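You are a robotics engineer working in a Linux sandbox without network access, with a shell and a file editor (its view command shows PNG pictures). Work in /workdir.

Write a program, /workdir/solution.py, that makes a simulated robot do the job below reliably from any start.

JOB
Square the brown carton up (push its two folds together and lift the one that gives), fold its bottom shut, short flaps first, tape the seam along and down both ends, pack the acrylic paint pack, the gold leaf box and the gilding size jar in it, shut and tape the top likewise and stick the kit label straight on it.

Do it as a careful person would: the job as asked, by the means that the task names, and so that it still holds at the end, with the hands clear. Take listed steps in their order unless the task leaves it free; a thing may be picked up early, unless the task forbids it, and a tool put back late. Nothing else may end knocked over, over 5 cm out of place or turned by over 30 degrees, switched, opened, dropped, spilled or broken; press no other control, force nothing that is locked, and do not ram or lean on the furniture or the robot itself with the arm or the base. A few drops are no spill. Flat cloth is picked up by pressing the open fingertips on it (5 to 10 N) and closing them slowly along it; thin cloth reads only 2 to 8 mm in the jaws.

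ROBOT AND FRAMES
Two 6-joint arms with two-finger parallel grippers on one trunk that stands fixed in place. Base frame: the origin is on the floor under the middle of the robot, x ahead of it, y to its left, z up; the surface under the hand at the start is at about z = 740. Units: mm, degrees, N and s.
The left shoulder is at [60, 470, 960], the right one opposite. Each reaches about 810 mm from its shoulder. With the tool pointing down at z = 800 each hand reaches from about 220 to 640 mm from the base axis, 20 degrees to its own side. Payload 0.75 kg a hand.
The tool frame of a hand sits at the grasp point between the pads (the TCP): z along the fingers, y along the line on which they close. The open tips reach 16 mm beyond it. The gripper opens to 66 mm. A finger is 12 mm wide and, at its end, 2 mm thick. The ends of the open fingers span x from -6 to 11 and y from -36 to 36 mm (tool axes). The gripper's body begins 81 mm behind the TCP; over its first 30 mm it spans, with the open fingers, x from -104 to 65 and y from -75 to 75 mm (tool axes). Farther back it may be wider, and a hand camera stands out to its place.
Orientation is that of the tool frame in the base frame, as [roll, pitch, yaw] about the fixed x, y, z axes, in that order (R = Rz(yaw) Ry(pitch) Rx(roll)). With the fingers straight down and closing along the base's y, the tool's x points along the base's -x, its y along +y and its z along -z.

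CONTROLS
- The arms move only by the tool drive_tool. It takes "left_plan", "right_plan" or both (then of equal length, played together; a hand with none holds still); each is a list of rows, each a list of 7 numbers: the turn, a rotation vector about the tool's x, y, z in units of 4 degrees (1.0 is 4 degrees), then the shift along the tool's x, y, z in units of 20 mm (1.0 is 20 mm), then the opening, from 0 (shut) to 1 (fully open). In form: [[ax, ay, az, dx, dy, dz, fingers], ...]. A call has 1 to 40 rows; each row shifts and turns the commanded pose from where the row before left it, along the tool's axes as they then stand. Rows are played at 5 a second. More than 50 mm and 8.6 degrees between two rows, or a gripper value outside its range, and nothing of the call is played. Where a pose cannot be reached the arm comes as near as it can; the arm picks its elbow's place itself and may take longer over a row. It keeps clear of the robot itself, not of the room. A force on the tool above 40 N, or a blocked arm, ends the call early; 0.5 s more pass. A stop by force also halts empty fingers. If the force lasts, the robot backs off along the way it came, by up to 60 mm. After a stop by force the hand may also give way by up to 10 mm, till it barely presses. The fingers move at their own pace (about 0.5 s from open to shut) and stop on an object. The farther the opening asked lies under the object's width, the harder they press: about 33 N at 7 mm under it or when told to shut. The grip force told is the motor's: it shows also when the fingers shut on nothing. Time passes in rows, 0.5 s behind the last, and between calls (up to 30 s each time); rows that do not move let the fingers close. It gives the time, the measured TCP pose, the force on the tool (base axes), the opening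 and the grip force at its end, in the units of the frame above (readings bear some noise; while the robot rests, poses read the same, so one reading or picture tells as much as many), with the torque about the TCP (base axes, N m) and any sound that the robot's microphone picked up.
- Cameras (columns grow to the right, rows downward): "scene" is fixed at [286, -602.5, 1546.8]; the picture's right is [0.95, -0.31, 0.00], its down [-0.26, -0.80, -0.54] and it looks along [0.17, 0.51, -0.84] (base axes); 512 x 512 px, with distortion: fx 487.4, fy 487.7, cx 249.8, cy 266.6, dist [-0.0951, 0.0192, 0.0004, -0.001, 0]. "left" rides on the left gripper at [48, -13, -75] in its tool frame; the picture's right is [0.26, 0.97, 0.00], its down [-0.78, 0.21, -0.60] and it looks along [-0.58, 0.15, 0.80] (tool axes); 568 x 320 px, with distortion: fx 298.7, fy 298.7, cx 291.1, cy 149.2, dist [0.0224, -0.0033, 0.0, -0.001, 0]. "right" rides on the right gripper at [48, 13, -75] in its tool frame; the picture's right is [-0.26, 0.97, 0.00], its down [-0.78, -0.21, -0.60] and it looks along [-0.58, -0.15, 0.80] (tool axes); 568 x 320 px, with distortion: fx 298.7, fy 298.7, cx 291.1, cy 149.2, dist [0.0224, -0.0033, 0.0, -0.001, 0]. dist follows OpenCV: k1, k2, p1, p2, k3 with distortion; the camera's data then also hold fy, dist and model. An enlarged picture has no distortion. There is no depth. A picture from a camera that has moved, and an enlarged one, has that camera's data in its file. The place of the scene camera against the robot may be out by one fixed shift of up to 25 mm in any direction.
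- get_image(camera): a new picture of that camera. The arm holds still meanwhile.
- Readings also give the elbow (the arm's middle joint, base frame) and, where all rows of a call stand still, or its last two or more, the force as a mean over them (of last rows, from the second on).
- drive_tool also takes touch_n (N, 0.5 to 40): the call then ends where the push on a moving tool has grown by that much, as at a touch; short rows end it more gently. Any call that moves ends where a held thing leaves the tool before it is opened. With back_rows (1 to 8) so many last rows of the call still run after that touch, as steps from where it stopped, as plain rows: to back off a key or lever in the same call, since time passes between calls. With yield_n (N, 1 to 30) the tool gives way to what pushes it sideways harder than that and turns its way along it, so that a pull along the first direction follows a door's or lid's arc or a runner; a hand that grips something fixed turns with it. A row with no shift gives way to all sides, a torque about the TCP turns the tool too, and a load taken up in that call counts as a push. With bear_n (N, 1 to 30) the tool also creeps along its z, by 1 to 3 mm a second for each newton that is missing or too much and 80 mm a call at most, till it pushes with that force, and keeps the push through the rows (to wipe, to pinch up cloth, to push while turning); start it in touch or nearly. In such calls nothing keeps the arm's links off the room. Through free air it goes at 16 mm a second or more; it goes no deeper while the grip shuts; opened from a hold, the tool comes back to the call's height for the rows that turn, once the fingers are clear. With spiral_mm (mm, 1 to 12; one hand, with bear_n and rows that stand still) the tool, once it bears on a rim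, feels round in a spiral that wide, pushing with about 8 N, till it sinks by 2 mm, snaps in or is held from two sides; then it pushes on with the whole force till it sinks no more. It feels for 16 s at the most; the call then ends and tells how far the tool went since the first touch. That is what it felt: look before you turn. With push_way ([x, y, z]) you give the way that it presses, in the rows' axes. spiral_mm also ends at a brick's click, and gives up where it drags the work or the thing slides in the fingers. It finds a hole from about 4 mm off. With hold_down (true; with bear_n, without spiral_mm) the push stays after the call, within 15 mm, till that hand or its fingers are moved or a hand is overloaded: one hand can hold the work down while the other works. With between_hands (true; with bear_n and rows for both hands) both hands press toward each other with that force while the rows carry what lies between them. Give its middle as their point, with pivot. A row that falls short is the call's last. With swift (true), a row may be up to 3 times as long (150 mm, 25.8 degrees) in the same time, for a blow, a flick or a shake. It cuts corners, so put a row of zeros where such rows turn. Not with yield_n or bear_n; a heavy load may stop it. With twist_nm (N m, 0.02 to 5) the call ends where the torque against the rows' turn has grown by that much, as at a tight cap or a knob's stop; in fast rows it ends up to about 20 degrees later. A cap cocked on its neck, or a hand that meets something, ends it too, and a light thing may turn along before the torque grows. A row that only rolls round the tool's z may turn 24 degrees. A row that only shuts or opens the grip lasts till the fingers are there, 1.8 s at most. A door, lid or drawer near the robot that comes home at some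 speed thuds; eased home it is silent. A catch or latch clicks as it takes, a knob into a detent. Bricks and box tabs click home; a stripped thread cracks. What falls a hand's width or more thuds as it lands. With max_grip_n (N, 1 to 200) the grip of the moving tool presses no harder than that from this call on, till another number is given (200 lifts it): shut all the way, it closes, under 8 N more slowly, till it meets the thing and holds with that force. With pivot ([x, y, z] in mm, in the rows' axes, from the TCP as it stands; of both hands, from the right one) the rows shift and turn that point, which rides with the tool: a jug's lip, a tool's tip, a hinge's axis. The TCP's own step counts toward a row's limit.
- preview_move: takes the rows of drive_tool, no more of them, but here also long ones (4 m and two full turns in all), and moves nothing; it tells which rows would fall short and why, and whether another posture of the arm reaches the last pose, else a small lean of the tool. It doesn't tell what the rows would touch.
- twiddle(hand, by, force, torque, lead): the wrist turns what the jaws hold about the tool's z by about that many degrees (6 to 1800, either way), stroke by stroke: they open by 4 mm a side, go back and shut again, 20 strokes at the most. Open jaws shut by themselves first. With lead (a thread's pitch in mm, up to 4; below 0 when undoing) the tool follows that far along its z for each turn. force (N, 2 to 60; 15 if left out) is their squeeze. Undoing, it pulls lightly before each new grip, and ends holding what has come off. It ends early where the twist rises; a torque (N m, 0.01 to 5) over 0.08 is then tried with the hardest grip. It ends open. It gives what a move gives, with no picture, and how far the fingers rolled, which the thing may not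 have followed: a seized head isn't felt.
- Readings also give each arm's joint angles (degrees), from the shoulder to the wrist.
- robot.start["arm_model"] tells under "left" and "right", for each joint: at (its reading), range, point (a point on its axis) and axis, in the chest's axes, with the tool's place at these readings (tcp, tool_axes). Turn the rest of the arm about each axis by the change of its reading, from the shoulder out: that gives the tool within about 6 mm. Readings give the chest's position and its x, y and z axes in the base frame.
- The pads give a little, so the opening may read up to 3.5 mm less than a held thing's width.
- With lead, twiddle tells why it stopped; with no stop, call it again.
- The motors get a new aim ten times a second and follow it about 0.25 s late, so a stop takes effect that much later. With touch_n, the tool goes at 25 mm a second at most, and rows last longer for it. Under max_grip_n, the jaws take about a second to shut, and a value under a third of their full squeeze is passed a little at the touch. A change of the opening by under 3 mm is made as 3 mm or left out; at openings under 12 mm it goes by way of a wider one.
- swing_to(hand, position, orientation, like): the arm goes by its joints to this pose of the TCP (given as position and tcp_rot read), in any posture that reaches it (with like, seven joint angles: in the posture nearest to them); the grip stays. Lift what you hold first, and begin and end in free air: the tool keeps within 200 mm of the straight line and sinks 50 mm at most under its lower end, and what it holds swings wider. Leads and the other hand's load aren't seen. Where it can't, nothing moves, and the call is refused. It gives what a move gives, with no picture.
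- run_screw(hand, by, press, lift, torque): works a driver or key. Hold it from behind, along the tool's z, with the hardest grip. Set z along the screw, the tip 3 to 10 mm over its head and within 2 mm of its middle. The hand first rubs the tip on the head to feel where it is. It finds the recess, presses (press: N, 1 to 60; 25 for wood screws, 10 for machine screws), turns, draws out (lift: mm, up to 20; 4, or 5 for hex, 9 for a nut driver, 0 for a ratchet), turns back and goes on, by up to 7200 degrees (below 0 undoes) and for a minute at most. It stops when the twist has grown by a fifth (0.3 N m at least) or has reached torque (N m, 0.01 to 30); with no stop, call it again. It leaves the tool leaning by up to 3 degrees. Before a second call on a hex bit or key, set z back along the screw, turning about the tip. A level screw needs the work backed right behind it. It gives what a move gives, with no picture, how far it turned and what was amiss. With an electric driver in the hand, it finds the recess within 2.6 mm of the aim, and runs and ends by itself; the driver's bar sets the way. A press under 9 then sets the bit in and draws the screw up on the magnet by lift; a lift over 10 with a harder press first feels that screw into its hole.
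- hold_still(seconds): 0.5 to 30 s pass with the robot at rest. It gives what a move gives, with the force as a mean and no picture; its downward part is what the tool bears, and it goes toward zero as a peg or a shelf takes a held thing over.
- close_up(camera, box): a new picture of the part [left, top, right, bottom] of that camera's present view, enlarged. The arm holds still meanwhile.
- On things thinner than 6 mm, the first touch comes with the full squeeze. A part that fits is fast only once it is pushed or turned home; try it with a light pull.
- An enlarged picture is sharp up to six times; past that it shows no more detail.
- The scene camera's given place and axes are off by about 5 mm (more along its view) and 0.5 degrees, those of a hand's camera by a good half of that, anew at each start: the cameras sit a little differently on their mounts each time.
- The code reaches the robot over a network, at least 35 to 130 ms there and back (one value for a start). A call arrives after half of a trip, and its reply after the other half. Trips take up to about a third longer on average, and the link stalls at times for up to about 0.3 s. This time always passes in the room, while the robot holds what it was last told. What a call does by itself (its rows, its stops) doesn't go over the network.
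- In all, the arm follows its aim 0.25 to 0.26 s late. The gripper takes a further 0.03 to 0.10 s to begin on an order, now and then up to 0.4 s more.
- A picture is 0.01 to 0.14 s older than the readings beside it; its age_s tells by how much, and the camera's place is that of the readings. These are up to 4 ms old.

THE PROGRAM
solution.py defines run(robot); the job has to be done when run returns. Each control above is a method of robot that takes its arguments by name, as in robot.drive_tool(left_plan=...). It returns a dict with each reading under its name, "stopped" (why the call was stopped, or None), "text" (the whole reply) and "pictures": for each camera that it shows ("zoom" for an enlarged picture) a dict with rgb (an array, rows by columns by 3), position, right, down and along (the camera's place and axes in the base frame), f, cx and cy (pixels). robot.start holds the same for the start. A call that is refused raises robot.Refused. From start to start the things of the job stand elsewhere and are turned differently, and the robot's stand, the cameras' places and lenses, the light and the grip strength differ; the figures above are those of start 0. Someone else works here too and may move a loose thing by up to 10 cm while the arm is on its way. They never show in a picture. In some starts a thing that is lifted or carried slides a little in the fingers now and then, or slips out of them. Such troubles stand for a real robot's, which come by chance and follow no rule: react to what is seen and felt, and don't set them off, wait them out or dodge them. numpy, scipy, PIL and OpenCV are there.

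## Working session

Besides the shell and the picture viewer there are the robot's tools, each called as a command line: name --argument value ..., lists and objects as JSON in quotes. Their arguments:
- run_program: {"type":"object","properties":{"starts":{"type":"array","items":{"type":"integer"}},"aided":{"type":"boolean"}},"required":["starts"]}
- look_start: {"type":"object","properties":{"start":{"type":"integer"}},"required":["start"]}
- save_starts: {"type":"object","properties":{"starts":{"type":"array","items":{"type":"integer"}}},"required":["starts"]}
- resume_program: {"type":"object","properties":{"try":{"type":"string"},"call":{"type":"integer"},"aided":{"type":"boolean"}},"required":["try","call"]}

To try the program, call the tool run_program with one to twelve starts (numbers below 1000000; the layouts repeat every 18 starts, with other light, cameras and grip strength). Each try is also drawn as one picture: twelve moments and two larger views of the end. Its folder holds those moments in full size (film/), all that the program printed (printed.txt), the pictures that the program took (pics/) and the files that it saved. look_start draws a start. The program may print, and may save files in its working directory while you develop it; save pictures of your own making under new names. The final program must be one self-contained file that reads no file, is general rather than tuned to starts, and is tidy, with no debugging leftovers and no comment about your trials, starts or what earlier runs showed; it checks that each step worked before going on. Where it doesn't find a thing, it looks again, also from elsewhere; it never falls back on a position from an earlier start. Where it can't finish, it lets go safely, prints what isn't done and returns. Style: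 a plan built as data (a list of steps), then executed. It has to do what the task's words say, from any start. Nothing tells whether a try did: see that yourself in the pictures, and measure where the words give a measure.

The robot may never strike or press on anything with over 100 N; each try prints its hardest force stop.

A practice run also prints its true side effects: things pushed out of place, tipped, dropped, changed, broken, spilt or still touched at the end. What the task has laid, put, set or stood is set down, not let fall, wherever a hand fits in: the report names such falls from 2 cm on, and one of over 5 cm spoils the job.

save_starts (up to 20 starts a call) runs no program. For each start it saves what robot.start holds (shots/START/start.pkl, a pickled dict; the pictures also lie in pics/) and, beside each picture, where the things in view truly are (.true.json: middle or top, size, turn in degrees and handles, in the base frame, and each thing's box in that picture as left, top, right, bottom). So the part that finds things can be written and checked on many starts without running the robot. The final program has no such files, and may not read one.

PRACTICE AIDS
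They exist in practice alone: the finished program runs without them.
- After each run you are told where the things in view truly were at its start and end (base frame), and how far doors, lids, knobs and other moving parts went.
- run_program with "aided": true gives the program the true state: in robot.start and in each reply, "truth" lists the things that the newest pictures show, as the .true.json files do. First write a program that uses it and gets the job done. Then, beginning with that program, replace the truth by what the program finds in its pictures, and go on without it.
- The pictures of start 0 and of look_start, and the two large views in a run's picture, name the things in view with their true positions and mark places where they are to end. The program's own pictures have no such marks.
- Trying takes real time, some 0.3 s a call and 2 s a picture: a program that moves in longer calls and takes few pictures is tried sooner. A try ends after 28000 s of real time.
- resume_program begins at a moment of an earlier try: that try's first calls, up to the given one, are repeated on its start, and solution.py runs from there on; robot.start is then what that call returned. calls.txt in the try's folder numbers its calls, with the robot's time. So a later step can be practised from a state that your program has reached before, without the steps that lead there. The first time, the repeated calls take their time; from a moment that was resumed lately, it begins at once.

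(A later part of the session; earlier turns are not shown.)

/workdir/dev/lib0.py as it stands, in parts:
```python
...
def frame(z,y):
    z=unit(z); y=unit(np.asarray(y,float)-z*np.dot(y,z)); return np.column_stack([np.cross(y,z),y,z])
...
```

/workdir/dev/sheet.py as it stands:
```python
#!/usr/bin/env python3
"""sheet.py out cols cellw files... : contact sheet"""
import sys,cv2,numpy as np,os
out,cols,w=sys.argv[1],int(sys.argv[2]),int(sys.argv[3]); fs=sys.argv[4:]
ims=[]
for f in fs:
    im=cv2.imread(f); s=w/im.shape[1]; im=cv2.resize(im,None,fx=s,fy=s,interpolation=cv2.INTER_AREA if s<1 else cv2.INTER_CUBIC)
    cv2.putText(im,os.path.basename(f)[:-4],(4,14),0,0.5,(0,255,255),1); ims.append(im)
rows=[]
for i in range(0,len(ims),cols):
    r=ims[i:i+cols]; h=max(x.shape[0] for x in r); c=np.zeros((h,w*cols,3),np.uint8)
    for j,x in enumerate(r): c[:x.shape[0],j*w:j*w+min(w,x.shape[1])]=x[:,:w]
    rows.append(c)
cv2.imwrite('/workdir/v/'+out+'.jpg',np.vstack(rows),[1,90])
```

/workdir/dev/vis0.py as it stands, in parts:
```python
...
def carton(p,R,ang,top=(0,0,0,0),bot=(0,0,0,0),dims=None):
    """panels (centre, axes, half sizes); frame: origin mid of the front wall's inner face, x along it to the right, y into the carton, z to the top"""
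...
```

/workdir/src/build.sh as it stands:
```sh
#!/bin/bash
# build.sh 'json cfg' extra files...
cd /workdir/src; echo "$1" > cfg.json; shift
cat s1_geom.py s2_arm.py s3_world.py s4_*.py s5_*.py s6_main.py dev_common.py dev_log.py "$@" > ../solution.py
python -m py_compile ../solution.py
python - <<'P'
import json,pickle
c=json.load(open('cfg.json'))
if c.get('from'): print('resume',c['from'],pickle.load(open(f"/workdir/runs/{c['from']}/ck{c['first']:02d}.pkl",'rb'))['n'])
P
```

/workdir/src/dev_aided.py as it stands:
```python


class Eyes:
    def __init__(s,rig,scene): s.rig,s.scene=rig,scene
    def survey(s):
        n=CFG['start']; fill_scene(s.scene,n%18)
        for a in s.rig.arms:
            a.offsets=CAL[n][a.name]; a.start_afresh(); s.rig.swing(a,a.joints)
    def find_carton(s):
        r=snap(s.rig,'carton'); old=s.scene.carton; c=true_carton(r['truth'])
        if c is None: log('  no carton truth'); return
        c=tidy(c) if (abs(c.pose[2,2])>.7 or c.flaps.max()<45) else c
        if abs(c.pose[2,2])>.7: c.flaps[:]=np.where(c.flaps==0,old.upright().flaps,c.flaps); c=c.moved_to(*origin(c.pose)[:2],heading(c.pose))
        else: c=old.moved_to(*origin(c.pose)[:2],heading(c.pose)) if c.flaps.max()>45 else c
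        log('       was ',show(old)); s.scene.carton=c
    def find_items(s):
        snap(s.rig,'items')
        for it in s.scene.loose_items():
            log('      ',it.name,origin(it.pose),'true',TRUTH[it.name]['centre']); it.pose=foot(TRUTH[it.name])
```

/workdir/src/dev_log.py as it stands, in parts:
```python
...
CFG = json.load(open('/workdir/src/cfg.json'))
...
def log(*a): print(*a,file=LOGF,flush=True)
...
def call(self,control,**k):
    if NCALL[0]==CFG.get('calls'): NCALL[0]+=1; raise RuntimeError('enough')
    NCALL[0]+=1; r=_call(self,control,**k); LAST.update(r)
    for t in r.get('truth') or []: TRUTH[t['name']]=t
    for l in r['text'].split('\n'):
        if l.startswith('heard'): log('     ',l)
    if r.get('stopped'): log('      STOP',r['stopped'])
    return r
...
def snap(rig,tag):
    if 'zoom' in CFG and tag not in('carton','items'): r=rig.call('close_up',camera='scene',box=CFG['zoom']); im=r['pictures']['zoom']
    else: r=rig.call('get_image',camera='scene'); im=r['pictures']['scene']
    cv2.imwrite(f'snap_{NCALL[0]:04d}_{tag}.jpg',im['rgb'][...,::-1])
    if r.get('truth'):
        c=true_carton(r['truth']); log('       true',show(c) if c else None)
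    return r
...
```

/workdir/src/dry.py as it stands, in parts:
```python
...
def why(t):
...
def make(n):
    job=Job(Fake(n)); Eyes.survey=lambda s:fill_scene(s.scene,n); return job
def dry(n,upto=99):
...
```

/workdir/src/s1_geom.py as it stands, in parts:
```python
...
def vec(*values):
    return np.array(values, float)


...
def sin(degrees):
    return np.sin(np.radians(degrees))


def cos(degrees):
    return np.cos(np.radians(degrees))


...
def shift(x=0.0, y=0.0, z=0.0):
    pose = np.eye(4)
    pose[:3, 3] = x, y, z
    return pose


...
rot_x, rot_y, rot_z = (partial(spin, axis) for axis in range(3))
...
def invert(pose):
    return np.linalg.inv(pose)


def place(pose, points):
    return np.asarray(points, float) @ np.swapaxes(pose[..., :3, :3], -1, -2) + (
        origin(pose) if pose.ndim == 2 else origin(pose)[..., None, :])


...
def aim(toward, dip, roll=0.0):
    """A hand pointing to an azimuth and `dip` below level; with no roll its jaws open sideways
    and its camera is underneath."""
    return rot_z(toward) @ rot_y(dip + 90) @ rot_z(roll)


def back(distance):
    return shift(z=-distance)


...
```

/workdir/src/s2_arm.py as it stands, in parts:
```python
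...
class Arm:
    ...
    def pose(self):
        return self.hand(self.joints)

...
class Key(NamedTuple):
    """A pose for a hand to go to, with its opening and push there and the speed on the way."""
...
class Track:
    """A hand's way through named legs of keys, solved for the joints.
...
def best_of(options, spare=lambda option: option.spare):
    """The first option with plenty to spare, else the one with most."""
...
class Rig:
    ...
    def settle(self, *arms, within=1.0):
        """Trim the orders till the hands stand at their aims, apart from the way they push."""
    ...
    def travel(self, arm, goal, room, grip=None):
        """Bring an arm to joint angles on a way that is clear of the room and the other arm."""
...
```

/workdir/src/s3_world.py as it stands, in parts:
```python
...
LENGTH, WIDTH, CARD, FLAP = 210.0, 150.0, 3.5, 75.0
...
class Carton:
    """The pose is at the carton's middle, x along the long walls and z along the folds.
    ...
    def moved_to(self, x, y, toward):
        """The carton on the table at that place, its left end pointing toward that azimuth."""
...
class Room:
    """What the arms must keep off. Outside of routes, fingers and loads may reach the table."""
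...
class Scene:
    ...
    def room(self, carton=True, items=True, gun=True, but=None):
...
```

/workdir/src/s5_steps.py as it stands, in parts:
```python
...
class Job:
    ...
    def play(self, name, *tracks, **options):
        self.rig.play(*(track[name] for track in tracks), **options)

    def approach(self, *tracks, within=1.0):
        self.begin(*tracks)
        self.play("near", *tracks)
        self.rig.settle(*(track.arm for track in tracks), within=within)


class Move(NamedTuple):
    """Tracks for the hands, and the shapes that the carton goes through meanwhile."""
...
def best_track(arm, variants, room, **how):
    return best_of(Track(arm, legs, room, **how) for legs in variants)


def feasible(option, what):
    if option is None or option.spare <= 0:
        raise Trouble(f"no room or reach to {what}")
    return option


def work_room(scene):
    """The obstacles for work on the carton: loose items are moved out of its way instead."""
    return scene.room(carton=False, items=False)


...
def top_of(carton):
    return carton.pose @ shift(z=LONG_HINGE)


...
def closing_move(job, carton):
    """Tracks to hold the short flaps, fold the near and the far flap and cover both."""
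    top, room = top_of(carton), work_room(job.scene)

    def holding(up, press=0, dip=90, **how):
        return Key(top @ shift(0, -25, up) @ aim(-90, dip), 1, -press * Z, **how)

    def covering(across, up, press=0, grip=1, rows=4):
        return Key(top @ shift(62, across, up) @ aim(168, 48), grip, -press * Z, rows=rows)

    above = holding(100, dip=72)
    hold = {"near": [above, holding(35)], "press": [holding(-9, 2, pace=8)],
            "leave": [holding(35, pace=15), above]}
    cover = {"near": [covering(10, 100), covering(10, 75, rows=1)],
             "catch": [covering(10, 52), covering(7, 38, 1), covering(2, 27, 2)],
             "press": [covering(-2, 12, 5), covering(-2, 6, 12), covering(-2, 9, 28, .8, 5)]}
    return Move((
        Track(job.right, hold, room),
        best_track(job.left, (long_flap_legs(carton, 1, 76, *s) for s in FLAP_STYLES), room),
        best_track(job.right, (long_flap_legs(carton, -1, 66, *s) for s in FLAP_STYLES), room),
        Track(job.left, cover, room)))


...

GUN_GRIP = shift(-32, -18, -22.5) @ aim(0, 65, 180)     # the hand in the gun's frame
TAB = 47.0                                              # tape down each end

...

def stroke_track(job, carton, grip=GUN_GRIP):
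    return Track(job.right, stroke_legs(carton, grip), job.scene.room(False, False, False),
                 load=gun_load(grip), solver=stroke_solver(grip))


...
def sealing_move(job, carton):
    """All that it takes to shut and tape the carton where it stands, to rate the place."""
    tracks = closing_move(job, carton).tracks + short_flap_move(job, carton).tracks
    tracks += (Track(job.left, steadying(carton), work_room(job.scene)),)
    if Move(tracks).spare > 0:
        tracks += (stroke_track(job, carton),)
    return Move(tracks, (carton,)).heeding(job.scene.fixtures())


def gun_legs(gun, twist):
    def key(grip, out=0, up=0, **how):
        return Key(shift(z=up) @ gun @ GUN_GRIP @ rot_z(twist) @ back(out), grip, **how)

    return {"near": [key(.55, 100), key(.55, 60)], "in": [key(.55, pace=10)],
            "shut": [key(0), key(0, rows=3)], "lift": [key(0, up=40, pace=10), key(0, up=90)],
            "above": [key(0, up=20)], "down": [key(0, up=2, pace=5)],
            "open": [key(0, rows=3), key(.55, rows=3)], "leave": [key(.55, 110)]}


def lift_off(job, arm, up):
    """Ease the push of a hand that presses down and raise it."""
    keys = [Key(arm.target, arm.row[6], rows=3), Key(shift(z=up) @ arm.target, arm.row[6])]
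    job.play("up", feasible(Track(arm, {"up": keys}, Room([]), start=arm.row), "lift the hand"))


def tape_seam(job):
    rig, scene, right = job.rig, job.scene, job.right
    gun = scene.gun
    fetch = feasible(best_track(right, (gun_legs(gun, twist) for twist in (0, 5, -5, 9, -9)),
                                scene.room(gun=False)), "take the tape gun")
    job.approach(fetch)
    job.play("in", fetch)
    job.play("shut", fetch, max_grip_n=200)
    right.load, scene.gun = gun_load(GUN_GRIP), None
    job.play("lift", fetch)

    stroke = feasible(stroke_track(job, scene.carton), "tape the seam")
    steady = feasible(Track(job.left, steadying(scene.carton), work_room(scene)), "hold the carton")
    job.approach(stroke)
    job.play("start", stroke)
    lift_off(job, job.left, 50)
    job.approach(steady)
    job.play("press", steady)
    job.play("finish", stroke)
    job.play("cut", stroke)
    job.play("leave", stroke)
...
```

View /workdir/v/a.jpg

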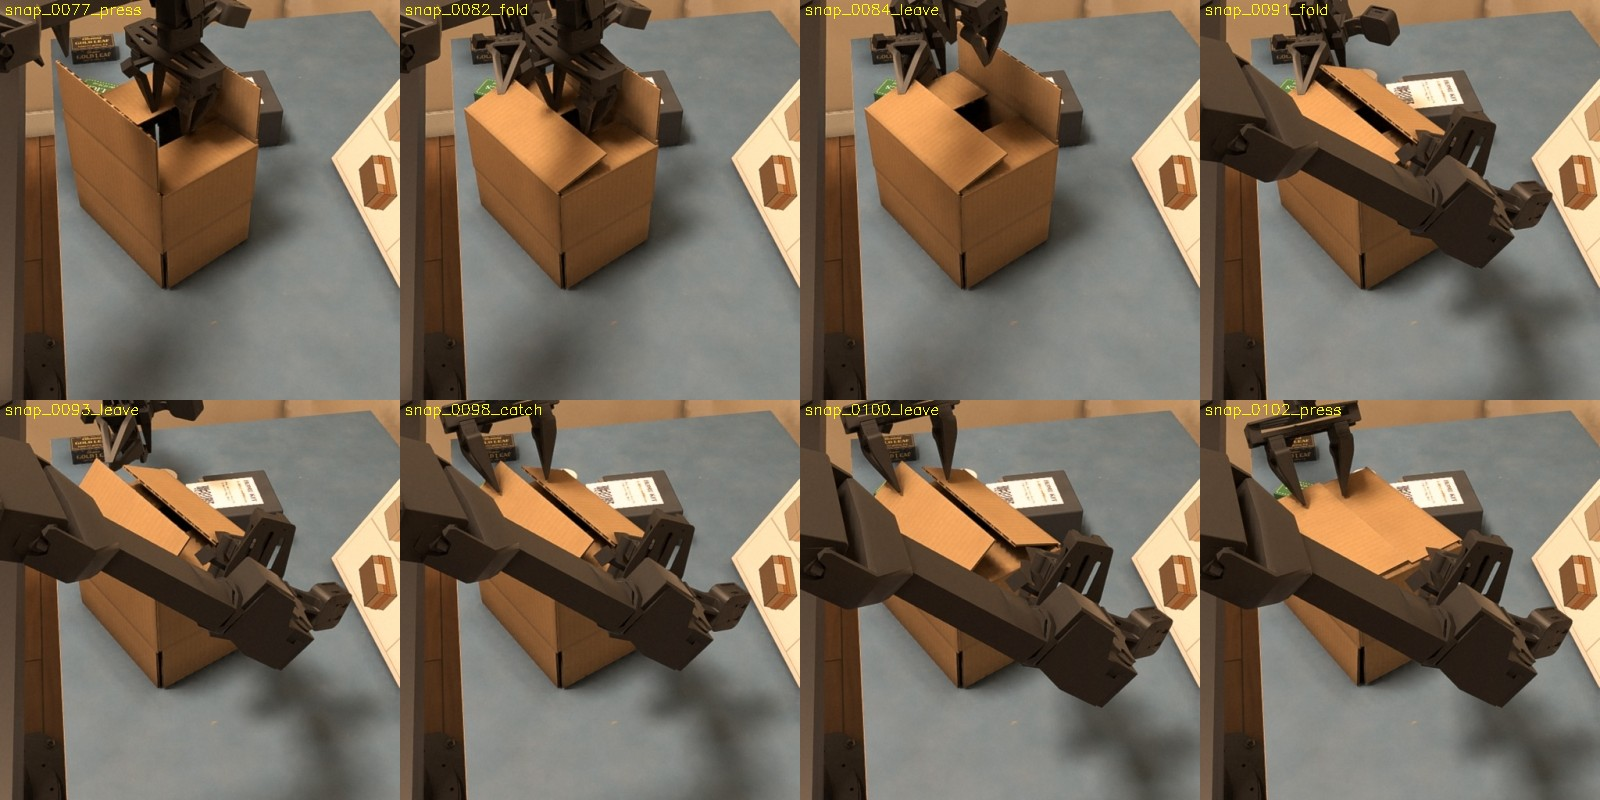

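```bash
cd /workdir/src; export OMP_NUM_THREADS=1 OPENBLAS_NUM_THREADS=1; sed -i 's/covering(-2, 9, 28, .8, 5)/covering(-2, 9, 24, .8, 5)/' s5_steps.py; cat > /tmp/t4.py <<'E'
import sys; sys.argv=['x']; exec(open('/workdir/src/dry.py').read())
job=make(13); job.eyes.survey(); job.scene.gun=None
for low in (0,1):
  for x,y in ((380,-96),(380,-130),(380,-170),(410,-130)):
    for dip in (55,65,78):
      out=[]
      for a in (108,113,118,123,128,133):
        c=Carton(np.eye(4)); c.flaps[1]=90*low; c=c.moved_to(x,y,89).moved_to(x,y,a)
        t=stroke_track(job,c,shift(-32,-18,-22.5)@aim(0,dip,180)); out.append(f'{max(t.spare,-99):4.0f}'+(' '+why(t)[2:18] if t.spare<5 else ''))
      print(low,x,y,dip,*out)
E
python /tmp/t4.py
```

```text
0 380 -96 55  -99 reach  -99 reach  -99 reach    6   12   12
0 380 -96 65  -99 reach  -99 reach   12   12   12   12
0 380 -96 78    8   12   12   12   12   12
0 380 -130 55  -99 reach  -99 reach   12   12   12   12
0 380 -130 65  -99 reach   12   12   12   12   12
0 380 -130 78   12   12   12   12   12   12
0 380 -170 55    0 q3=22@finish   12   12   12   12   12
0 380 -170 65   12   12   12   12   12   12
0 380 -170 78   12   12   12   12   12   12
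0 410 -130 55  -99 reach  -99 reach   11   12   12   12
0 410 -130 65  -99 reach   12   12   12   12   12
0 410 -130 78   12   12   12   12   12   12
1 380 -96 55  -99 reach  -99 reach  -99 reach    8   12   12
1 380 -96 65  -99 reach   -2 q2=69@finish    8   12   12   12
1 380 -96 78    2 q2=65@finish    9   12   12   12   12
1 380 -130 55  -99 reach  -99 reach   11   12   12   12
1 380 -130 65    2 q2=65@finish   11   12   12   12   12
1 380 -130 78   11   12   12   12   12   12
1 380 -170 55    7   12   12   12   12   12
1 380 -170 65   12   12   12   12   12   12
1 380 -170 78   12   12   12   12   12   12
1 410 -130 55  -99 reach  -99 reach   10   12   12   12
1 410 -130 65    0 q2=67@finish   10   12   12   12   12
1 410 -130 78   11   12   12   12   12   12
```

```bash
cd /workdir/src; export OMP_NUM_THREADS=1 OPENBLAS_NUM_THREADS=1; python - <<'E'
s=open('s5_steps.py').read()
s=s.replace('''GUN_GRIP = shift(-32, -18, -22.5) @ aim(0, 65, 180)     # the hand in the gun's frame
TAB = 47.0                                              # tape down each end''','''# Poses of the hand in the gun's frame.
GUN_GRIPS = [shift(x, -18, -22.5) @ aim(0, dip, 180) for x, dip in ((-32, 65), (-42, 76))]
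TAB = 47.0      # tape down each end''')
s=s.replace("def stroke_track(job, carton, grip=GUN_GRIP):","def stroke_track(job, carton, grip):")
s=s.replace("        tracks += (stroke_track(job, carton),)","        strayed = replace(carton, pose=shift(10, 5) @ carton.pose @ rot_z(-5))\n        tracks += (stroke_track(job, strayed, GUN_GRIPS[0]),)")
old=s[s.index('def gun_legs'):s.index('def lift_off')]
new='''def gun_legs(hand):
    def key(grip, out=0, up=0, **how):
        return Key(shift(z=up) @ hand @ back(out), grip, **how)

    return {"near": [key(.55, 100), key(.55, 60)], "in": [key(.55, pace=10)],
            "shut": [key(0), key(0, rows=3)], "lift": [key(0, up=40, pace=10), key(0, up=90)],
            "above": [key(0, up=20)], "down": [key(0, up=2, pace=5)],
            "open": [key(0, rows=3), key(.55, rows=3)], "leave": [key(.55, 110)]}


'''
s=s.replace(old,new)
old=s[s.index('    fetch = feasible(best_track(right, (gun_legs'):s.index('    steady = feasible')]
new='''
    def option(grip):
        fetches = (gun_legs(gun @ grip @ rot_z(twist)) for twist in (0, 5, -5, 9, -9))
        return Move((best_track(right, fetches, scene.room(gun=False)),
                     stroke_track(job, scene.carton, grip)))

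    move = feasible(best_of(map(option, GUN_GRIPS)), "tape the seam")
    fetch, stroke = move.tracks
    job.approach(fetch)
    job.play("in", fetch)
    job.play("shut", fetch, max_grip_n=200)
    right.load, scene.gun = stroke.load, None
    job.play("lift", fetch)

'''
s=s.replace(old,new)
open('s5_steps.py','w').write(s)
E
./build.sh '{"start":13,"from":"050_start13","first":3,"snap":["cut"]}' dev_aided.py
```

```text
resume 050_start13 46
```

resume_program --try "050_start13" --call 46 --aided true

```text
start 13: the program ran to its end; ended at 869 s after 272 calls; force stops 0; side effects: none; picture: runs/055_start13/film.png
truly, at the start (base frame, mm): brown carton middle [410.0, -125.0, 742.0], turned -90.0 degrees; acrylic paint pack middle [320.0, 199.0, 754.0], turned 149.0 degrees; brown carton inside top [365.0, -125.0, 818.0], turned -90.0 degrees; gold leaf box middle [301.0, 39.0, 756.0], turned 50.0 degrees; gilding size jar middle [423.0, 211.0, 760.0], turned 166.0 degrees; kit label middle [505.0, 90.0, 815.0], turned -90.0 degrees; brown carton left bottom flap middle [325.0, -95.0, 748.0], turned to 0.0 degrees (shut 90.0, open 0.0); brown carton front bottom flap middle [321.0, -125.0, 742.0], turned to 0.0 degrees (shut 90.0, open 0.0); brown carton left wall middle [410.0, -95.0, 748.0], turned to 2.0 degrees (shut 90.0, open 0.0); brown carton back bottom flap middle [321.0, -275.0, 751.0], turned to 0.0 degrees (shut 90.0, open 0.0); brown carton back wall middle [410.0, -275.0, 751.0], turned to 178.0 degrees (shut 90.0, open 0.0); brown carton right bottom flap middle [325.0, -305.0, 744.0], turned to -0.0 degrees (shut 90.0, open 0.0); brown carton left top flap middle [495.0, -95.0, 748.0], turned to 0.0 degrees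 (shut 90.0, open 0.0); label feeder middle [531.0, 90.0, 777.0], turned -90.0 degrees; brown carton front top flap middle [499.0, -125.0, 742.0], turned to 0.0 degrees (shut 90.0, open 0.0); brown carton right wall middle [410.0, -305.0, 744.0], turned to 2.0 degrees (shut 90.0, open 0.0)
truly, at the end (base frame, mm): acrylic paint pack middle [475.0, 364.0, 754.0], turned -180.0 degrees; gold leaf box middle [304.0, 362.0, 756.0], turned 89.0 degrees; kit label middle [505.0, 90.0, 815.0], turned -90.0 degrees; brown carton front top flap middle [414.0, -105.0, 843.0], turned to 90.2 degrees (shut 90.0, open 0.0); brown carton left top flap middle [347.0, -69.0, 839.0], turned to 89.9 degrees (shut 90.0, open 0.0); brown carton back top flap middle [352.0, -150.0, 843.0], turned to 90.0 degrees (shut 90.0, open 0.0); brown carton left wall middle [325.0, -37.0, 792.0], turned to 88.2 degrees (shut 90.0, open 0.0); red tape gun middle [426.0, -517.0, 769.0], turned 9.0 degrees; brown carton right top flap middle [419.0, -186.0, 839.0], turned to 89.9 degrees (shut 90.0, open 0.0); brown carton left bottom flap middle [347.0, -69.0, 745.0], turned to 89.7 degrees (shut 90.0, open 0.0); brown carton back wall middle [320.0, -171.0, 792.0], turned to 91.8 degrees (shut 90.0, open 0.0); brown carton right wall middle [441.0, -217.0, 792.0], turned to 88.2 degrees (shut 90.0, open 0.0); label feeder middle [531.0, 90.0, 777.0], turned -90.0 degrees; leaflet middle [759.0, -230.0, 873.0], turned -90.0 degrees
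truly, parts that move: brown carton left bottom flap turns from 90 (shut) to 0 (open) degrees: 0 at the start, 0 to 125.6 on the way, 89.7 at the end; brown carton front bottom flap turns from 90 (shut) to 0 (open) degrees: 0 at the start, -0.1 to 90.3 on the way, 90 at the end; brown carton left wall turns from 90 (shut) to 0 (open) degrees: 2 at the start, 2 to 91.3 on the way, 88.2 at the end; brown carton back bottom flap turns from 90 (shut) to 0 (open) degrees: 0 at the start, 0 to 90.3 on the way, 90 at the end; brown carton back wall turns from 90 (shut) to 0 (open) degrees: 178 at the start, 88.7 to 178 on the way, 91.8 at the end; brown carton right bottom flap turns from 90 (shut) to 0 (open) degrees: -0 at the start, -0 to 125.4 on the way, 89.7 at the end; brown carton left top flap turns from 90 (shut) to 0 (open) degrees: 0 at the start, -46.7 to 116.6 on the way, 89.9 at the end; brown carton front top flap turns from 90 (shut) to 0 (open) degrees: 0 at the start, -46.3 to 90.3 on the way, 90.2 at the end
```

```bash
cd /workdir; cat runs/055_start13/log.txt | grep -v "was " | cut -c1-130
```

```text
== 3 stand it bottom up (call 46, t 0)
    52 take     l [342 -42 842] e[-0.5 -0.  -0.5] r0.4 F[-4 14  4] w46.2 | r [ 332 -264  842] e[-1.9 -0.3 -0.9] r0.4 F[ 3 -9 -8] w
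    53 move     l [330 -20 894] e[-0.4  1.8  0.9] r0.7 F[-8 14  8] w46.2 | r [ 441 -214  898] e[0.1 0.6 4.8] r0.7 F[-5 -8  6] w48.
       true up [ 368.2 -129.9  866.3] az 120.4 tilt 0 sh 90 fl [ 0. -0.  0.  0.] [ 0.  0.  1. -0.]
== 4 fold the short bottom flaps (call 56, t 150)
    64 fold     l [321 -78 892] e[0.7 0.1 2.4] r0.3 F[  7 -14   2] w0.0 | r [ 390 -197  892] e[-0.3  0.5  1.9] r0.4 F[-1  5  5] w0
       true up [ 370.6 -134.4  866.1] az 120.1 tilt 0 sh 90 fl [ 0. 76.  0. 75.] [ 0.  0.  1. -0.]
== 5 fold the long bottom flaps (call 67, t 199)
    72 press    r [ 392 -121  909] e[-0.3  1.2  1.8] r0.4 F[1 1 4] w65.6
    75 fold     l [307 -75 935] e[ 0.  -0.9  4.4] r1.3 F[-1  1  3] w2.4
    82 fold     r [ 439 -194  941] e[ 1.9 -0.7  2.1] r0.6 F[2 2 4] w2.4
    87 catch    l [331 -88 952] e[-6.6 -5.8  9.4] r1.6 F[ 0 -2 10] w66.0
    89 press    l [331 -83 927] e[-10.3  -3.2   1.8] r0.9 F[-2 -3 11] w54.1
       true up [ 375.8 -131.8  867. ] az 117.4 tilt 1 sh 88 fl [90. 90. 89. 90.] [ 0. -0. -3.  0.]
== 6 tape the bottom (call 90, t 262)
    96 lift     r [ 395 -536  835] e[-0.   3.6 -1.5] r0.5 F[  0   0 -11] w21.8
      heard: rip, rip, rip, rip
      heard: rip
   105 start    r [ 404 -139 1108] e[-2.1 -0.1  1.6] r0.7 F[ 0 -7  0] w21.8
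   113 press    l [401 -52 926] e[ 0.9 -0.2  1.4] r0.3 F[-1  0  7] w0.0
      heard: rip, rip, rip, rip
      heard: rip, rip
   115 finish   r [282  94 997] e[-2.7 -1.8 -1.3] r2.5 F[-1  2  0] w21.8
      heard: snap
   116 cut      r [ 313   32 1041] e[-4.7 -0.7 -2. ] r2.5 F[ 0 15 -3] w21.8
       true up [ 376.2 -131.5  865.5] az 118.8 tilt 0 sh 88 fl [90. 90. 90. 90.] [ 1. -0. -1.  0.]
   127 down     r [ 396 -541  749] e[ 1.  -1.6  0.4] r0.5 F[-3  1  2] w21.8
       true up [ 376.3 -131.4  865.5] az 118.8 tilt 0 sh 88 fl [90. 90. 90. 90.] [ 1. -0.  0.  0.]
== 7 lay it on its side (call 130, t 362)
   139 lift     l [319 198 823] e[-0.9 -1.4  1.2] r0.7 F[-1  0 -7] w51.0
   146 down     l [477 369 754] e[ 1.8 -0.7  1.4] r0.4 F[-1  1  1] w51.0
       true up [ 376.3 -131.6  865.7] az 118.8 tilt 0 sh 88 fl [90.  0. 90. 90.] [ 0. -0. -1.  0.]
       acrylic paint pack [475. 370. 740.] true [475.0, 364.0, 754.0]
       gold leaf box [305. 366. 740.] true [305.0, 366.0, 756.0]
       gilding size jar [423. 211. 740.] true [423.0, 211.0, 760.0]
   154 lift     l [306 366 826] e[ 0.7  0.1 -0.4] r0.3 F[-2  1 -6] w48.6
   161 down     l [301 369 756] e[ 0.5 -1.3 -1.3] r0.3 F[1 0 2] w48.6
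       true up [ 376.3 -131.6  865.7] az 118.8 tilt 0 sh 88 fl [90.  0. 90. 90.] [ 0. -0. -1.  0.]
       acrylic paint pack [475. 364. 740.] true [475.0, 364.0, 754.0]
       gold leaf box [300. 370. 740.] true [304.0, 362.0, 756.0]
       gilding size jar [423. 211. 740.] true [423.0, 211.0, 760.0]
   171 lift     l [421 211 832] e[-1.7  0.5 -2.5] r0.4 F[-2  1 -6] w46.9
   175 down     l [475 270 765] e[ 0.1 -0.2 -0.8] r0.2 F[ 1 -1  2] w46.9
       true up [ 376.3 -131.4  865.7] az 118.8 tilt 0 sh 88 fl [ 0. 90.  0. 90.] [ 1. -0.  0.  0.]
       acrylic paint pack [475. 364. 740.] true [475.0, 364.0, 754.0]
       gold leaf box [304. 362. 740.] true [304.0, 362.0, 756.0]
       gilding size jar [475. 270. 740.] true [480.0, 265.0, 761.0]
   184 take     l [300 -46 894] e[-1.8 -0.5  0.9] r0.5 F[-7 11  5] w48.2 | r [ 410 -240  892] e[ 0.9  0.1 -1.1] r0.4 F[12 -6 -7] w
   185 move     l [387  92 847] e[4.2 1.3 4.4] r1.2 F[-6 12  8] w48.4 | r [ 383 -131  846] e[-0.4 -0.   3.3] r0.6 F[ -6 -12   9] w
       true ly [359.6 -20.9 818.7] x [  -1.3 -100.     0.2] z [100.   -1.3   0.4] sh 88 fl [90.  1.]
== 8 stand it top up (call 189, t 493)
   196 take     l [333  92 841] e[-0.5  1.3 -1.1] r0.5 F[-3 11  2] w48.2 | r [ 331 -132  843] e[ 0.7 -0.4  0.1] r0.1 F[ -3 -10   6
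   198 move     l [369 122 821] e[-0.4  1.3 -1. ] r0.8 F[-5 11  7] w48.0 | r [ 368 -100  824] e[-0.7  0.8  2.3] r0.5 F[ -6 -11   7
       true up [348.4   8.3 792.6] az 88.8 tilt 0 sh 92 fl [ 0. -0.  1.  0.] [ 0. 90.  0.  0.]
== 9 spread the long flaps (call 200, t 532)
   210 spread   l [240   7 884] e[10.4 -1.   9.5] r1.7 F[ 5 -1 10] w0.0 | r [457  17 886] e[-9.6  9.  11.2] r1.4 F[-13  -8   7] w0
       true up [347.7  11.7 792.9] az 89.8 tilt 0 sh 92 fl [-24.  -0. -24.   0.] [ 0. 90.  0.  0.]
== 10 spread the short flaps (call 213, t 575)
   221 spread   l [345 156 878] e[-1.7 -4.   6.9] r0.9 F[ 4 -7  4] w0.0 | r [ 346 -132  877] e[-2.8  4.7  6.5] r1.0 F[3 9 4] w0.0
       true up [346.8  10.7 793.1] az 89.7 tilt 0 sh 92 fl [-24. -25. -24. -25.] [ 0. 90.  0.  0.]
== 11 draw it over for taping (call 224, t 605)
   230 take     l [249  94 892] e[-0.1 -1.4  0.7] r0.2 F[-3  4  3] w2.4 | r [444 -74 888] e[-0.7 -0.7 -2.9] r0.5 F[4 0 3] w2.2
   232 move     l [ 250 -106  901] e[2.  1.6 5.1] r1.1 F[-2 12  6] w4.2 | r [ 486 -160  893] e[ 3.9 -7.4 -2.3] r1.4 F[-13  -6  -1]
       true up [ 373.  -126.9  793.3] az 119.4 tilt 0 sh 92 fl [ -7. -21. -24. -25.] [90. 90.  0. 90.]
== 12 fold the short top flaps (call 238, t 646)
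   245 fold     l [330 -75 824] e[ 3.7 -0.8  5.9] r0.9 F[  7 -13   1] w0.0 | r [ 394 -191  818] e[-0.3  3.8  0.2] r0.3 F[-1  2  5]
       true up [ 375.  -130.1  792.3] az 119.5 tilt 0 sh 92 fl [ -7.  70. -24.  74.] [ 0. 90.  0.  0.]
== 13 fold the long top flaps (call 248, t 692)
   253 press    r [ 399 -116  836] e[1.8 1.5 0.6] r0.3 F[-2  2  5] w63.8
   256 fold     l [312 -71 862] e[ 0.3 -1.4  3.6] r1.9 F[-5  6  7] w2.4
   266 fold     r [ 445 -187  870] e[4.1 2.8 2.5] r0.4 F[2 2 6] w2.4
   275 catch    l [337 -82 880] e[-5.3 -5.1  9. ] r1.1 F[-1 -1  8] w63.8
   277 press    l [343 -77 858] e[-3.6 -1.5  4.9] r0.5 F[ 4 -6  8] w52.8
       true up [ 385.6 -131.7  793.2] az 122.6 tilt 0 sh 92 fl [85. 90. 83. 89.] [ 0. 90.  0.  0.]
== 14 tape the top (call 278, t 768)
   285 lift     r [ 393 -538  835] e[-2.3  1.4 -1.6] r0.5 F[  1  -1 -10] w21.8
      heard: rip, rip, rip, rip
      heard: rip
   293 start    r [ 413 -138 1035] e[-2.7 -1.6 -0.5] r0.2 F[-4 -6  0] w21.8
   301 press    l [401 -49 852] e[-1.   0.9 -1.2] r0.4 F[-5  6  8] w0.0
      heard: rip, rip, rip, rip
      heard: rip, rip
   303 finish   r [263  84 928] e[-10.6  -2.6   1.2] r0.8 F[-3  2  1] w21.8
      heard: snap
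   304 cut      r [303  25 970] e[-9.2 -1.1 -1.5] r1.4 F[-1 13 -8] w22.0
       true up [ 382.9 -127.2  791.4] az 122.7 tilt 0 sh 92 fl [90. 90. 90. 90.] [ 0. 90.  0.  0.]
   315 down     r [ 395 -540  750] e[-0.1 -0.3  1.6] r0.2 F[-4 -1  2] w21.8
       true up [ 382.9 -127.2  791.4] az 122.7 tilt 0 sh 92 fl [90. 90. 90. 90.] [ 0. 90.  0.  0.]
end 318
```

```bash
cd /workdir; python dev/sheet.py a 4 400 $(ls runs/055_start13/snap*carton.jpg | sed -n '4p;5p;6p;8p;9p;10p;11p;12p')
```

```text
(no output)
```

View /workdir/v/a.jpg

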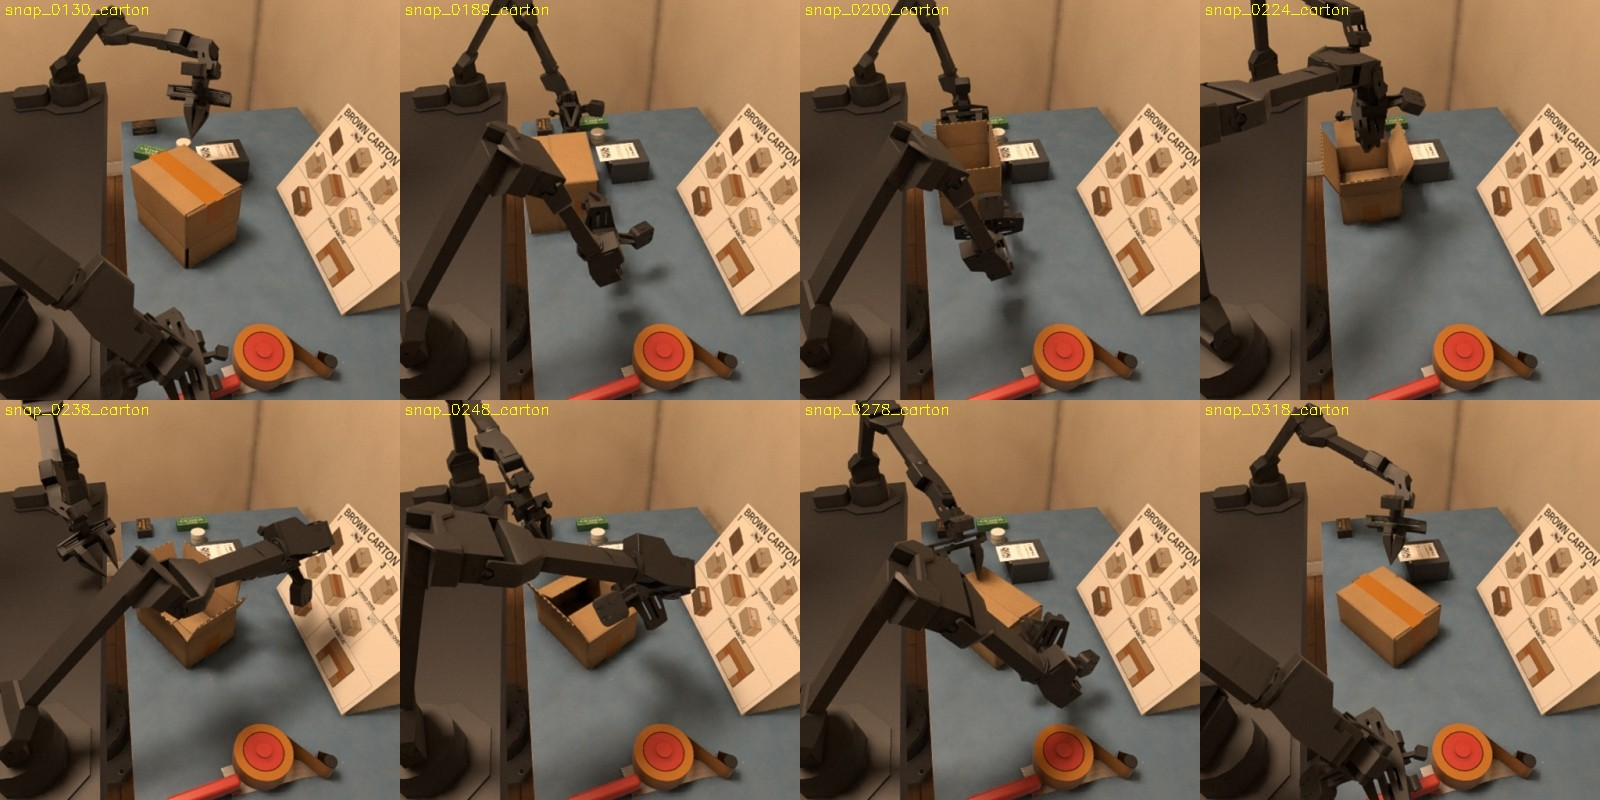

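```bash
cd /workdir/src; export OMP_NUM_THREADS=1 OPENBLAS_NUM_THREADS=1; cat > /tmp/x.py <<'E'
def lab(job,tag,box=None):
    CFG['zoom']=box or [215,120,345,250]; snap(job.rig,tag); t=TRUTH['kit label']; log('   ',tag,{k:v for k,v in t.items() if k not in('name','box')})
def experiment(job):
    sc=job.scene
    def legs(roll):
        def key(dx,dz,grip,dip=22,**h): return Key(sc.feeder@shift(-83+14+dx,0,75+dz)@aim(0,dip,roll),grip,**h)
        return {"near":[key(-60,60,.4),key(-35,6,.4)],"in":[key(0,0,.4,pace=8)],"shut":[key(0,0,0),key(0,0,0,rows=5)],
          "p1":[key(6,16,0,34,pace=4)],"p2":[key(18,40,0,45,pace=4)],"p3":[key(36,78,0,45,pace=4)],"p4":[key(36,130,0,45,pace=8)],"p5":[key(0,150,0,10,pace=8)]}
    t=feasible(best_track(job.left,(legs(r) for r in(90,-90)),Room([])),'label')
    job.approach(t); lab(job,'near'); job.play('in',t); job.rig.settle(job.left); lab(job,'in')
    job.play('shut',t,max_grip_n=200)
    for n in('p1','p2','p3','p4','p5'):
        job.play(n,t); lab(job,n,[200,70,370,240] if n>'p2' else None)
    r=job.rig.call('get_image',camera='left'); cv2.imwrite('snap_9_left.jpg',r['pictures']['left']['rgb'][...,::-1])
E
./build.sh '{"start":13,"from":"055_start13","first":15,"mute":[]}' dev_aided.py /tmp/x.py
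```

```text
resume 055_start13 318
```

resume_program --try "055_start13" --call 318 --aided true

```text
start 13: the program ran to its end; ended at 897 s after 20 calls; force stops 0; side effects: kit label is still touched; picture: runs/056_start13/film.png
truly, at the start (base frame, mm): brown carton middle [410.0, -125.0, 742.0], turned -90.0 degrees; acrylic paint pack middle [320.0, 199.0, 754.0], turned 149.0 degrees; brown carton inside top [365.0, -125.0, 818.0], turned -90.0 degrees; gold leaf box middle [301.0, 39.0, 756.0], turned 50.0 degrees; gilding size jar middle [423.0, 211.0, 760.0], turned 166.0 degrees; kit label middle [505.0, 90.0, 815.0], turned -90.0 degrees; brown carton left bottom flap middle [325.0, -95.0, 748.0], turned to 0.0 degrees (shut 90.0, open 0.0); brown carton front bottom flap middle [321.0, -125.0, 742.0], turned to 0.0 degrees (shut 90.0, open 0.0); brown carton left wall middle [410.0, -95.0, 748.0], turned to 2.0 degrees (shut 90.0, open 0.0); brown carton back bottom flap middle [321.0, -275.0, 751.0], turned to 0.0 degrees (shut 90.0, open 0.0); brown carton back wall middle [410.0, -275.0, 751.0], turned to 178.0 degrees (shut 90.0, open 0.0); brown carton right bottom flap middle [325.0, -305.0, 744.0], turned to -0.0 degrees (shut 90.0, open 0.0); brown carton left top flap middle [495.0, -95.0, 748.0], turned to 0.0 degrees (shut 90.0, open 0.0); label feeder middle [531.0, 90.0, 777.0], turned -90.0 degrees; brown carton front top flap middle [499.0, -125.0, 742.0], turned to 0.0 degrees (shut 90.0, open 0.0); brown carton right wall middle [410.0, -305.0, 744.0], turned to 2.0 degrees (shut 90.0, open 0.0)
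truly, at the end (base frame, mm): brown carton middle [447.0, -84.0, 792.0], turned -57.0 degrees; acrylic paint pack middle [475.0, 364.0, 754.0], turned -180.0 degrees; gold leaf box middle [304.0, 362.0, 756.0], turned 89.0 degrees; gilding size jar middle [480.0, 265.0, 761.0], turned 0.0 degrees; kit label middle [501.0, 91.0, 946.0], turned -90.0 degrees; red tape gun middle [426.0, -517.0, 769.0], turned 9.0 degrees; label feeder middle [531.0, 90.0, 777.0], turned -90.0 degrees; brown carton front top flap middle [414.0, -105.0, 843.0], turned to 90.2 degrees (shut 90.0, open 0.0); brown carton left wall middle [325.0, -37.0, 792.0], turned to 88.2 degrees (shut 90.0, open 0.0); brown carton back top flap middle [352.0, -150.0, 843.0], turned to 90.0 degrees (shut 90.0, open 0.0); brown carton right top flap middle [419.0, -186.0, 839.0], turned to 89.9 degrees (shut 90.0, open 0.0); brown carton back wall middle [320.0, -171.0, 792.0], turned to 91.8 degrees (shut 90.0, open 0.0); brown carton right wall middle [441.0, -217.0, 792.0], turned to 88.2 degrees (shut 90.0, open 0.0)
truly, parts that move: brown carton left bottom flap turns from 90 (shut) to 0 (open) degrees: 0 at the start, 0 to 125.6 on the way, 89.7 at the end; brown carton front bottom flap turns from 90 (shut) to 0 (open) degrees: 0 at the start, -0.1 to 90.3 on the way, 90 at the end; brown carton left wall turns from 90 (shut) to 0 (open) degrees: 2 at the start, 2 to 91.3 on the way, 88.2 at the end; brown carton back bottom flap turns from 90 (shut) to 0 (open) degrees: 0 at the start, 0 to 90.3 on the way, 90 at the end; brown carton back wall turns from 90 (shut) to 0 (open) degrees: 178 at the start, 88.7 to 178 on the way, 91.8 at the end; brown carton right bottom flap turns from 90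 (shut) to 0 (open) degrees: -0 at the start, -0 to 125.4 on the way, 89.7 at the end; brown carton left top flap turns from 90 (shut) to 0 (open) degrees: 0 at the start, -46.7 to 116.6 on the way, 89.9 at the end; brown carton front top flap turns from 90 (shut) to 0 (open) degrees: 0 at the start, 0 to 90.2 on the way, 90.2 at the end
```

```bash
cd /workdir; cat runs/056_start13/log.txt | grep -v "true " | cut -c1-230; python dev/sheet.py a 4 400 runs/056_start13/snap*.jpg
```

```text
   320 near     l [426  91 821] e[-1.1  0.8  0.1] r0.4 F[-4  5  4] w25.1
    near {'centre': [505.0, 90.0, 815.0], 'size': [76.0, 114.0, 0.0], 'yaw': -90.0, 'tilt': 0, 'foot_top_z': [814.0, 816.0]}
   323 in       l [462  90 816] e[0.4 0.1 0.9] r0.2 F[-4  5  5] w25.1
    in {'centre': [505.0, 90.0, 815.0], 'size': [76.0, 114.0, 0.0], 'yaw': -90.0, 'tilt': 0, 'foot_top_z': [814.0, 816.0]}
   327 shut     l [464  91 822] e[2.  0.7 7.1] r1.4 F[-3  1  7] w0.0
   328 p1       l [466  90 828] e[-1.6  0.3 -2.8] r0.3 F[-2  2 -5] w0.0
    p1 {'centre': [508.0, 90.0, 827.0], 'size': [76.0, 114.0, 0.0], 'yaw': -90.0, 'tilt': 1, 'foot_top_z': [815.0, 838.0]}
   330 p2       l [479  90 853] e[-1.  -0.1 -2.3] r0.2 F[-1  1 -6] w0.0
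    p2 {'centre': [518.0, 89.0, 840.0], 'size': [76.0, 114.0, 0.0], 'yaw': -90.0, 'tilt': 24, 'foot_top_z': [815.0, 865.0]}
   332 p3       l [497  90 891] e[-1.5  0.2 -2.3] r0.4 F[-1  0 -5] w0.0
    p3 {'centre': [523.0, 90.0, 859.0], 'size': [76.0, 114.0, 0.0], 'yaw': -90.0, 'tilt': 52, 'foot_top_z': [815.0, 902.0]}
   334 p4       l [497  90 942] e[-0.8  0.1 -2.8] r0.5 F[ 0  0 -6] w0.0
    p4 {'centre': [521.0, 90.0, 908.0], 'size': [76.0, 114.0, 0.0], 'yaw': -90.0, 'tilt': 55, 'foot_top_z': [863.0, 954.0]}
   336 p5       l [463  91 965] e[ 1.4  0.9 -0.3] r0.6 F[ 2 -1  5] w0.0
    p5 {'centre': [502.0, 91.0, 947.0], 'size': [76.0, 114.0, 0.0], 'yaw': -90.0, 'tilt': 26, 'foot_top_z': [925.0, 968.0]}
end 338
```

View /workdir/v/a.jpg

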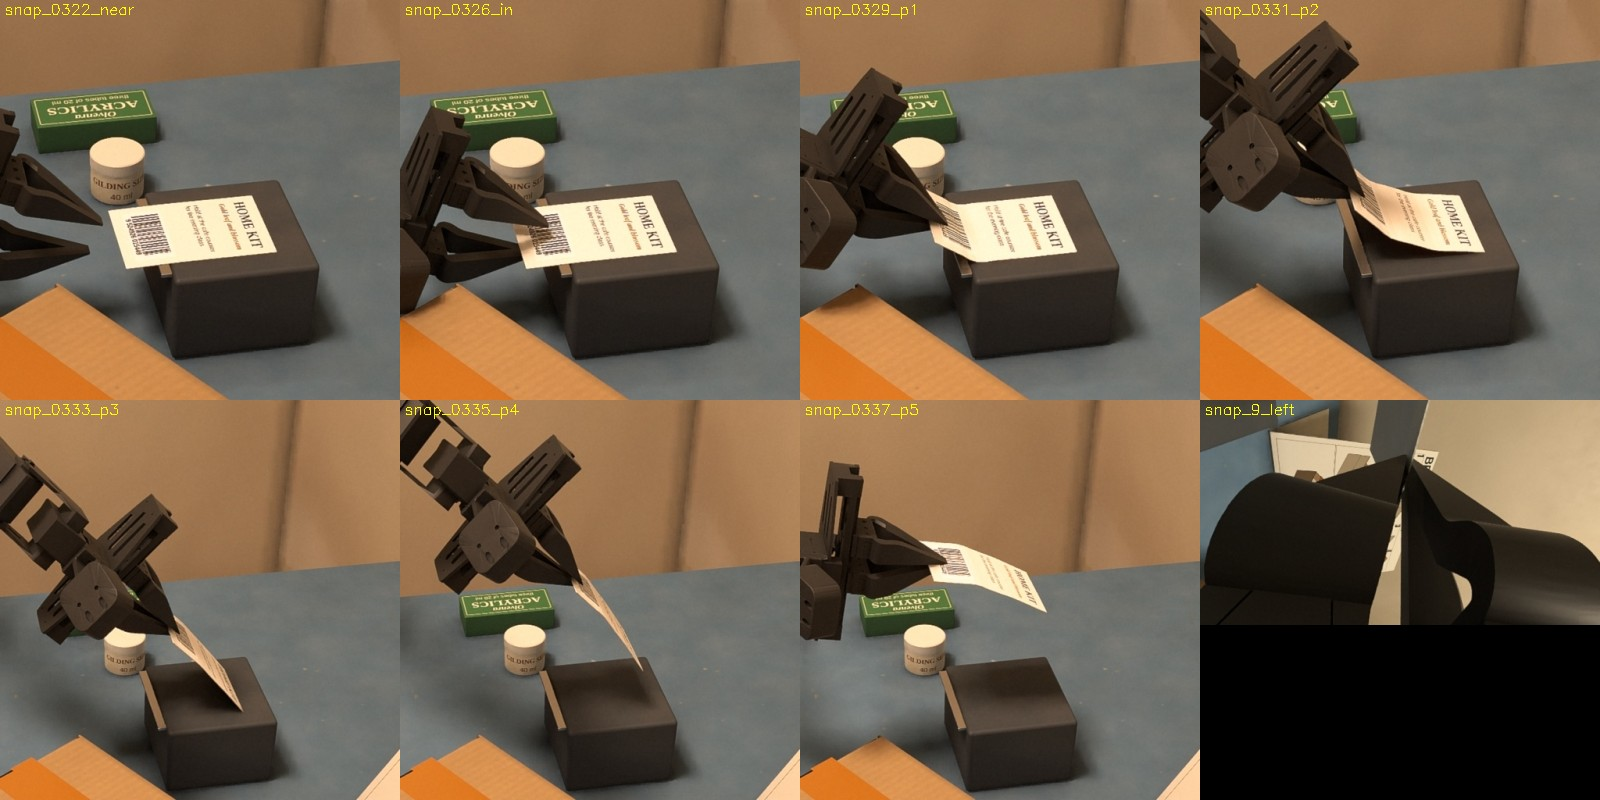

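```bash
cd /workdir/src; export OMP_NUM_THREADS=1 OPENBLAS_NUM_THREADS=1; cat > /tmp/x.py <<'E'
def lab(job,tag,box=None):
    CFG['zoom']=box or [150,160,330,340]; snap(job.rig,tag); t=TRUTH['kit label']; T=top_of(job.scene.carton)@shift(z=CARD); log('   ',tag,place(invert(T),t['centre']),t['yaw'],t['tilt'],np.array(t['foot_top_z'])-T[2,3])
def experiment(job):
    sc=job.scene; L=job.left; R=job.right
    lab(job,'leaflet',[360,290,460,390])
    spot=top_of(sc.carton)@shift(0,30,CARD)@rot_z(180); log(spot)
    def lay(roll):
        def key(a,grip=0,dip=28,out=0,up=0,**h): return Key(spot@shift(57-98*cos(a)-out,0,98*sin(a)+up)@aim(0,dip,roll),grip,**h)
        return {"near":[key(41,up=40),key(41,up=10)],"l1":[key(41,pace=3)],"l2":[key(a,rows=2) for a in(35,30,25)],"l3":[key(a,rows=2) for a in (20,15,10,5)],
          "open":[key(5,.2,up=5,rows=4)],"out":[key(5,.2,out=22,up=5,pace=3)],"leave":[key(5,.2,out=60,up=40)]}
    roll=90 if (L.pose[2,1]>0)==(aim(0,28,90)[2,1]>0) else -90
    t=feasible(Track(L,lay(roll),work_room(sc)),'lay')
    def dab(x,up,f=0,**h): return Key(spot@shift(x,0,up)@aim(180,58),.6,-f*Z,**h)
    legs={"near":[dab(42,60),dab(42,25)],"press":[dab(42,3,pace=8),dab(42,3,12,rows=4)]}
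    for i,x in enumerate((14,-14,-42)): legs[f'd{i}']=[dab(x+28,3,rows=2),dab(x+28,20),dab(x,20),dab(x,3,pace=8),dab(x,3,12,rows=4)]
    legs['leave']=[dab(-42,3,rows=2),dab(-42,60)]
    d=feasible(Track(R,legs,work_room(sc)),'dab')
    job.approach(t); lab(job,'near')
    for n in('l1','l2','l3'): job.play(n,t); lab(job,n)
    job.approach(d); job.play('press',d); lab(job,'press')
    for n in('open','out'): job.play(n,t); lab(job,n)
    job.play('leave',t)
    for i in range(3): job.play(f'd{i}',d)
    job.play('leave',d); job.rig.travel(R,vec(0,-20,90,0,80,0),sc.room()); lab(job,'end')
E
cp ../runs/056_start13/ck99.pkl ../runs/056_start13/ck15.pkl; ./build.sh '{"start":13,"from":"056_start13","first":15,"mute":[]}' dev_aided.py /tmp/x.py
```

```text
resume 056_start13 338
```

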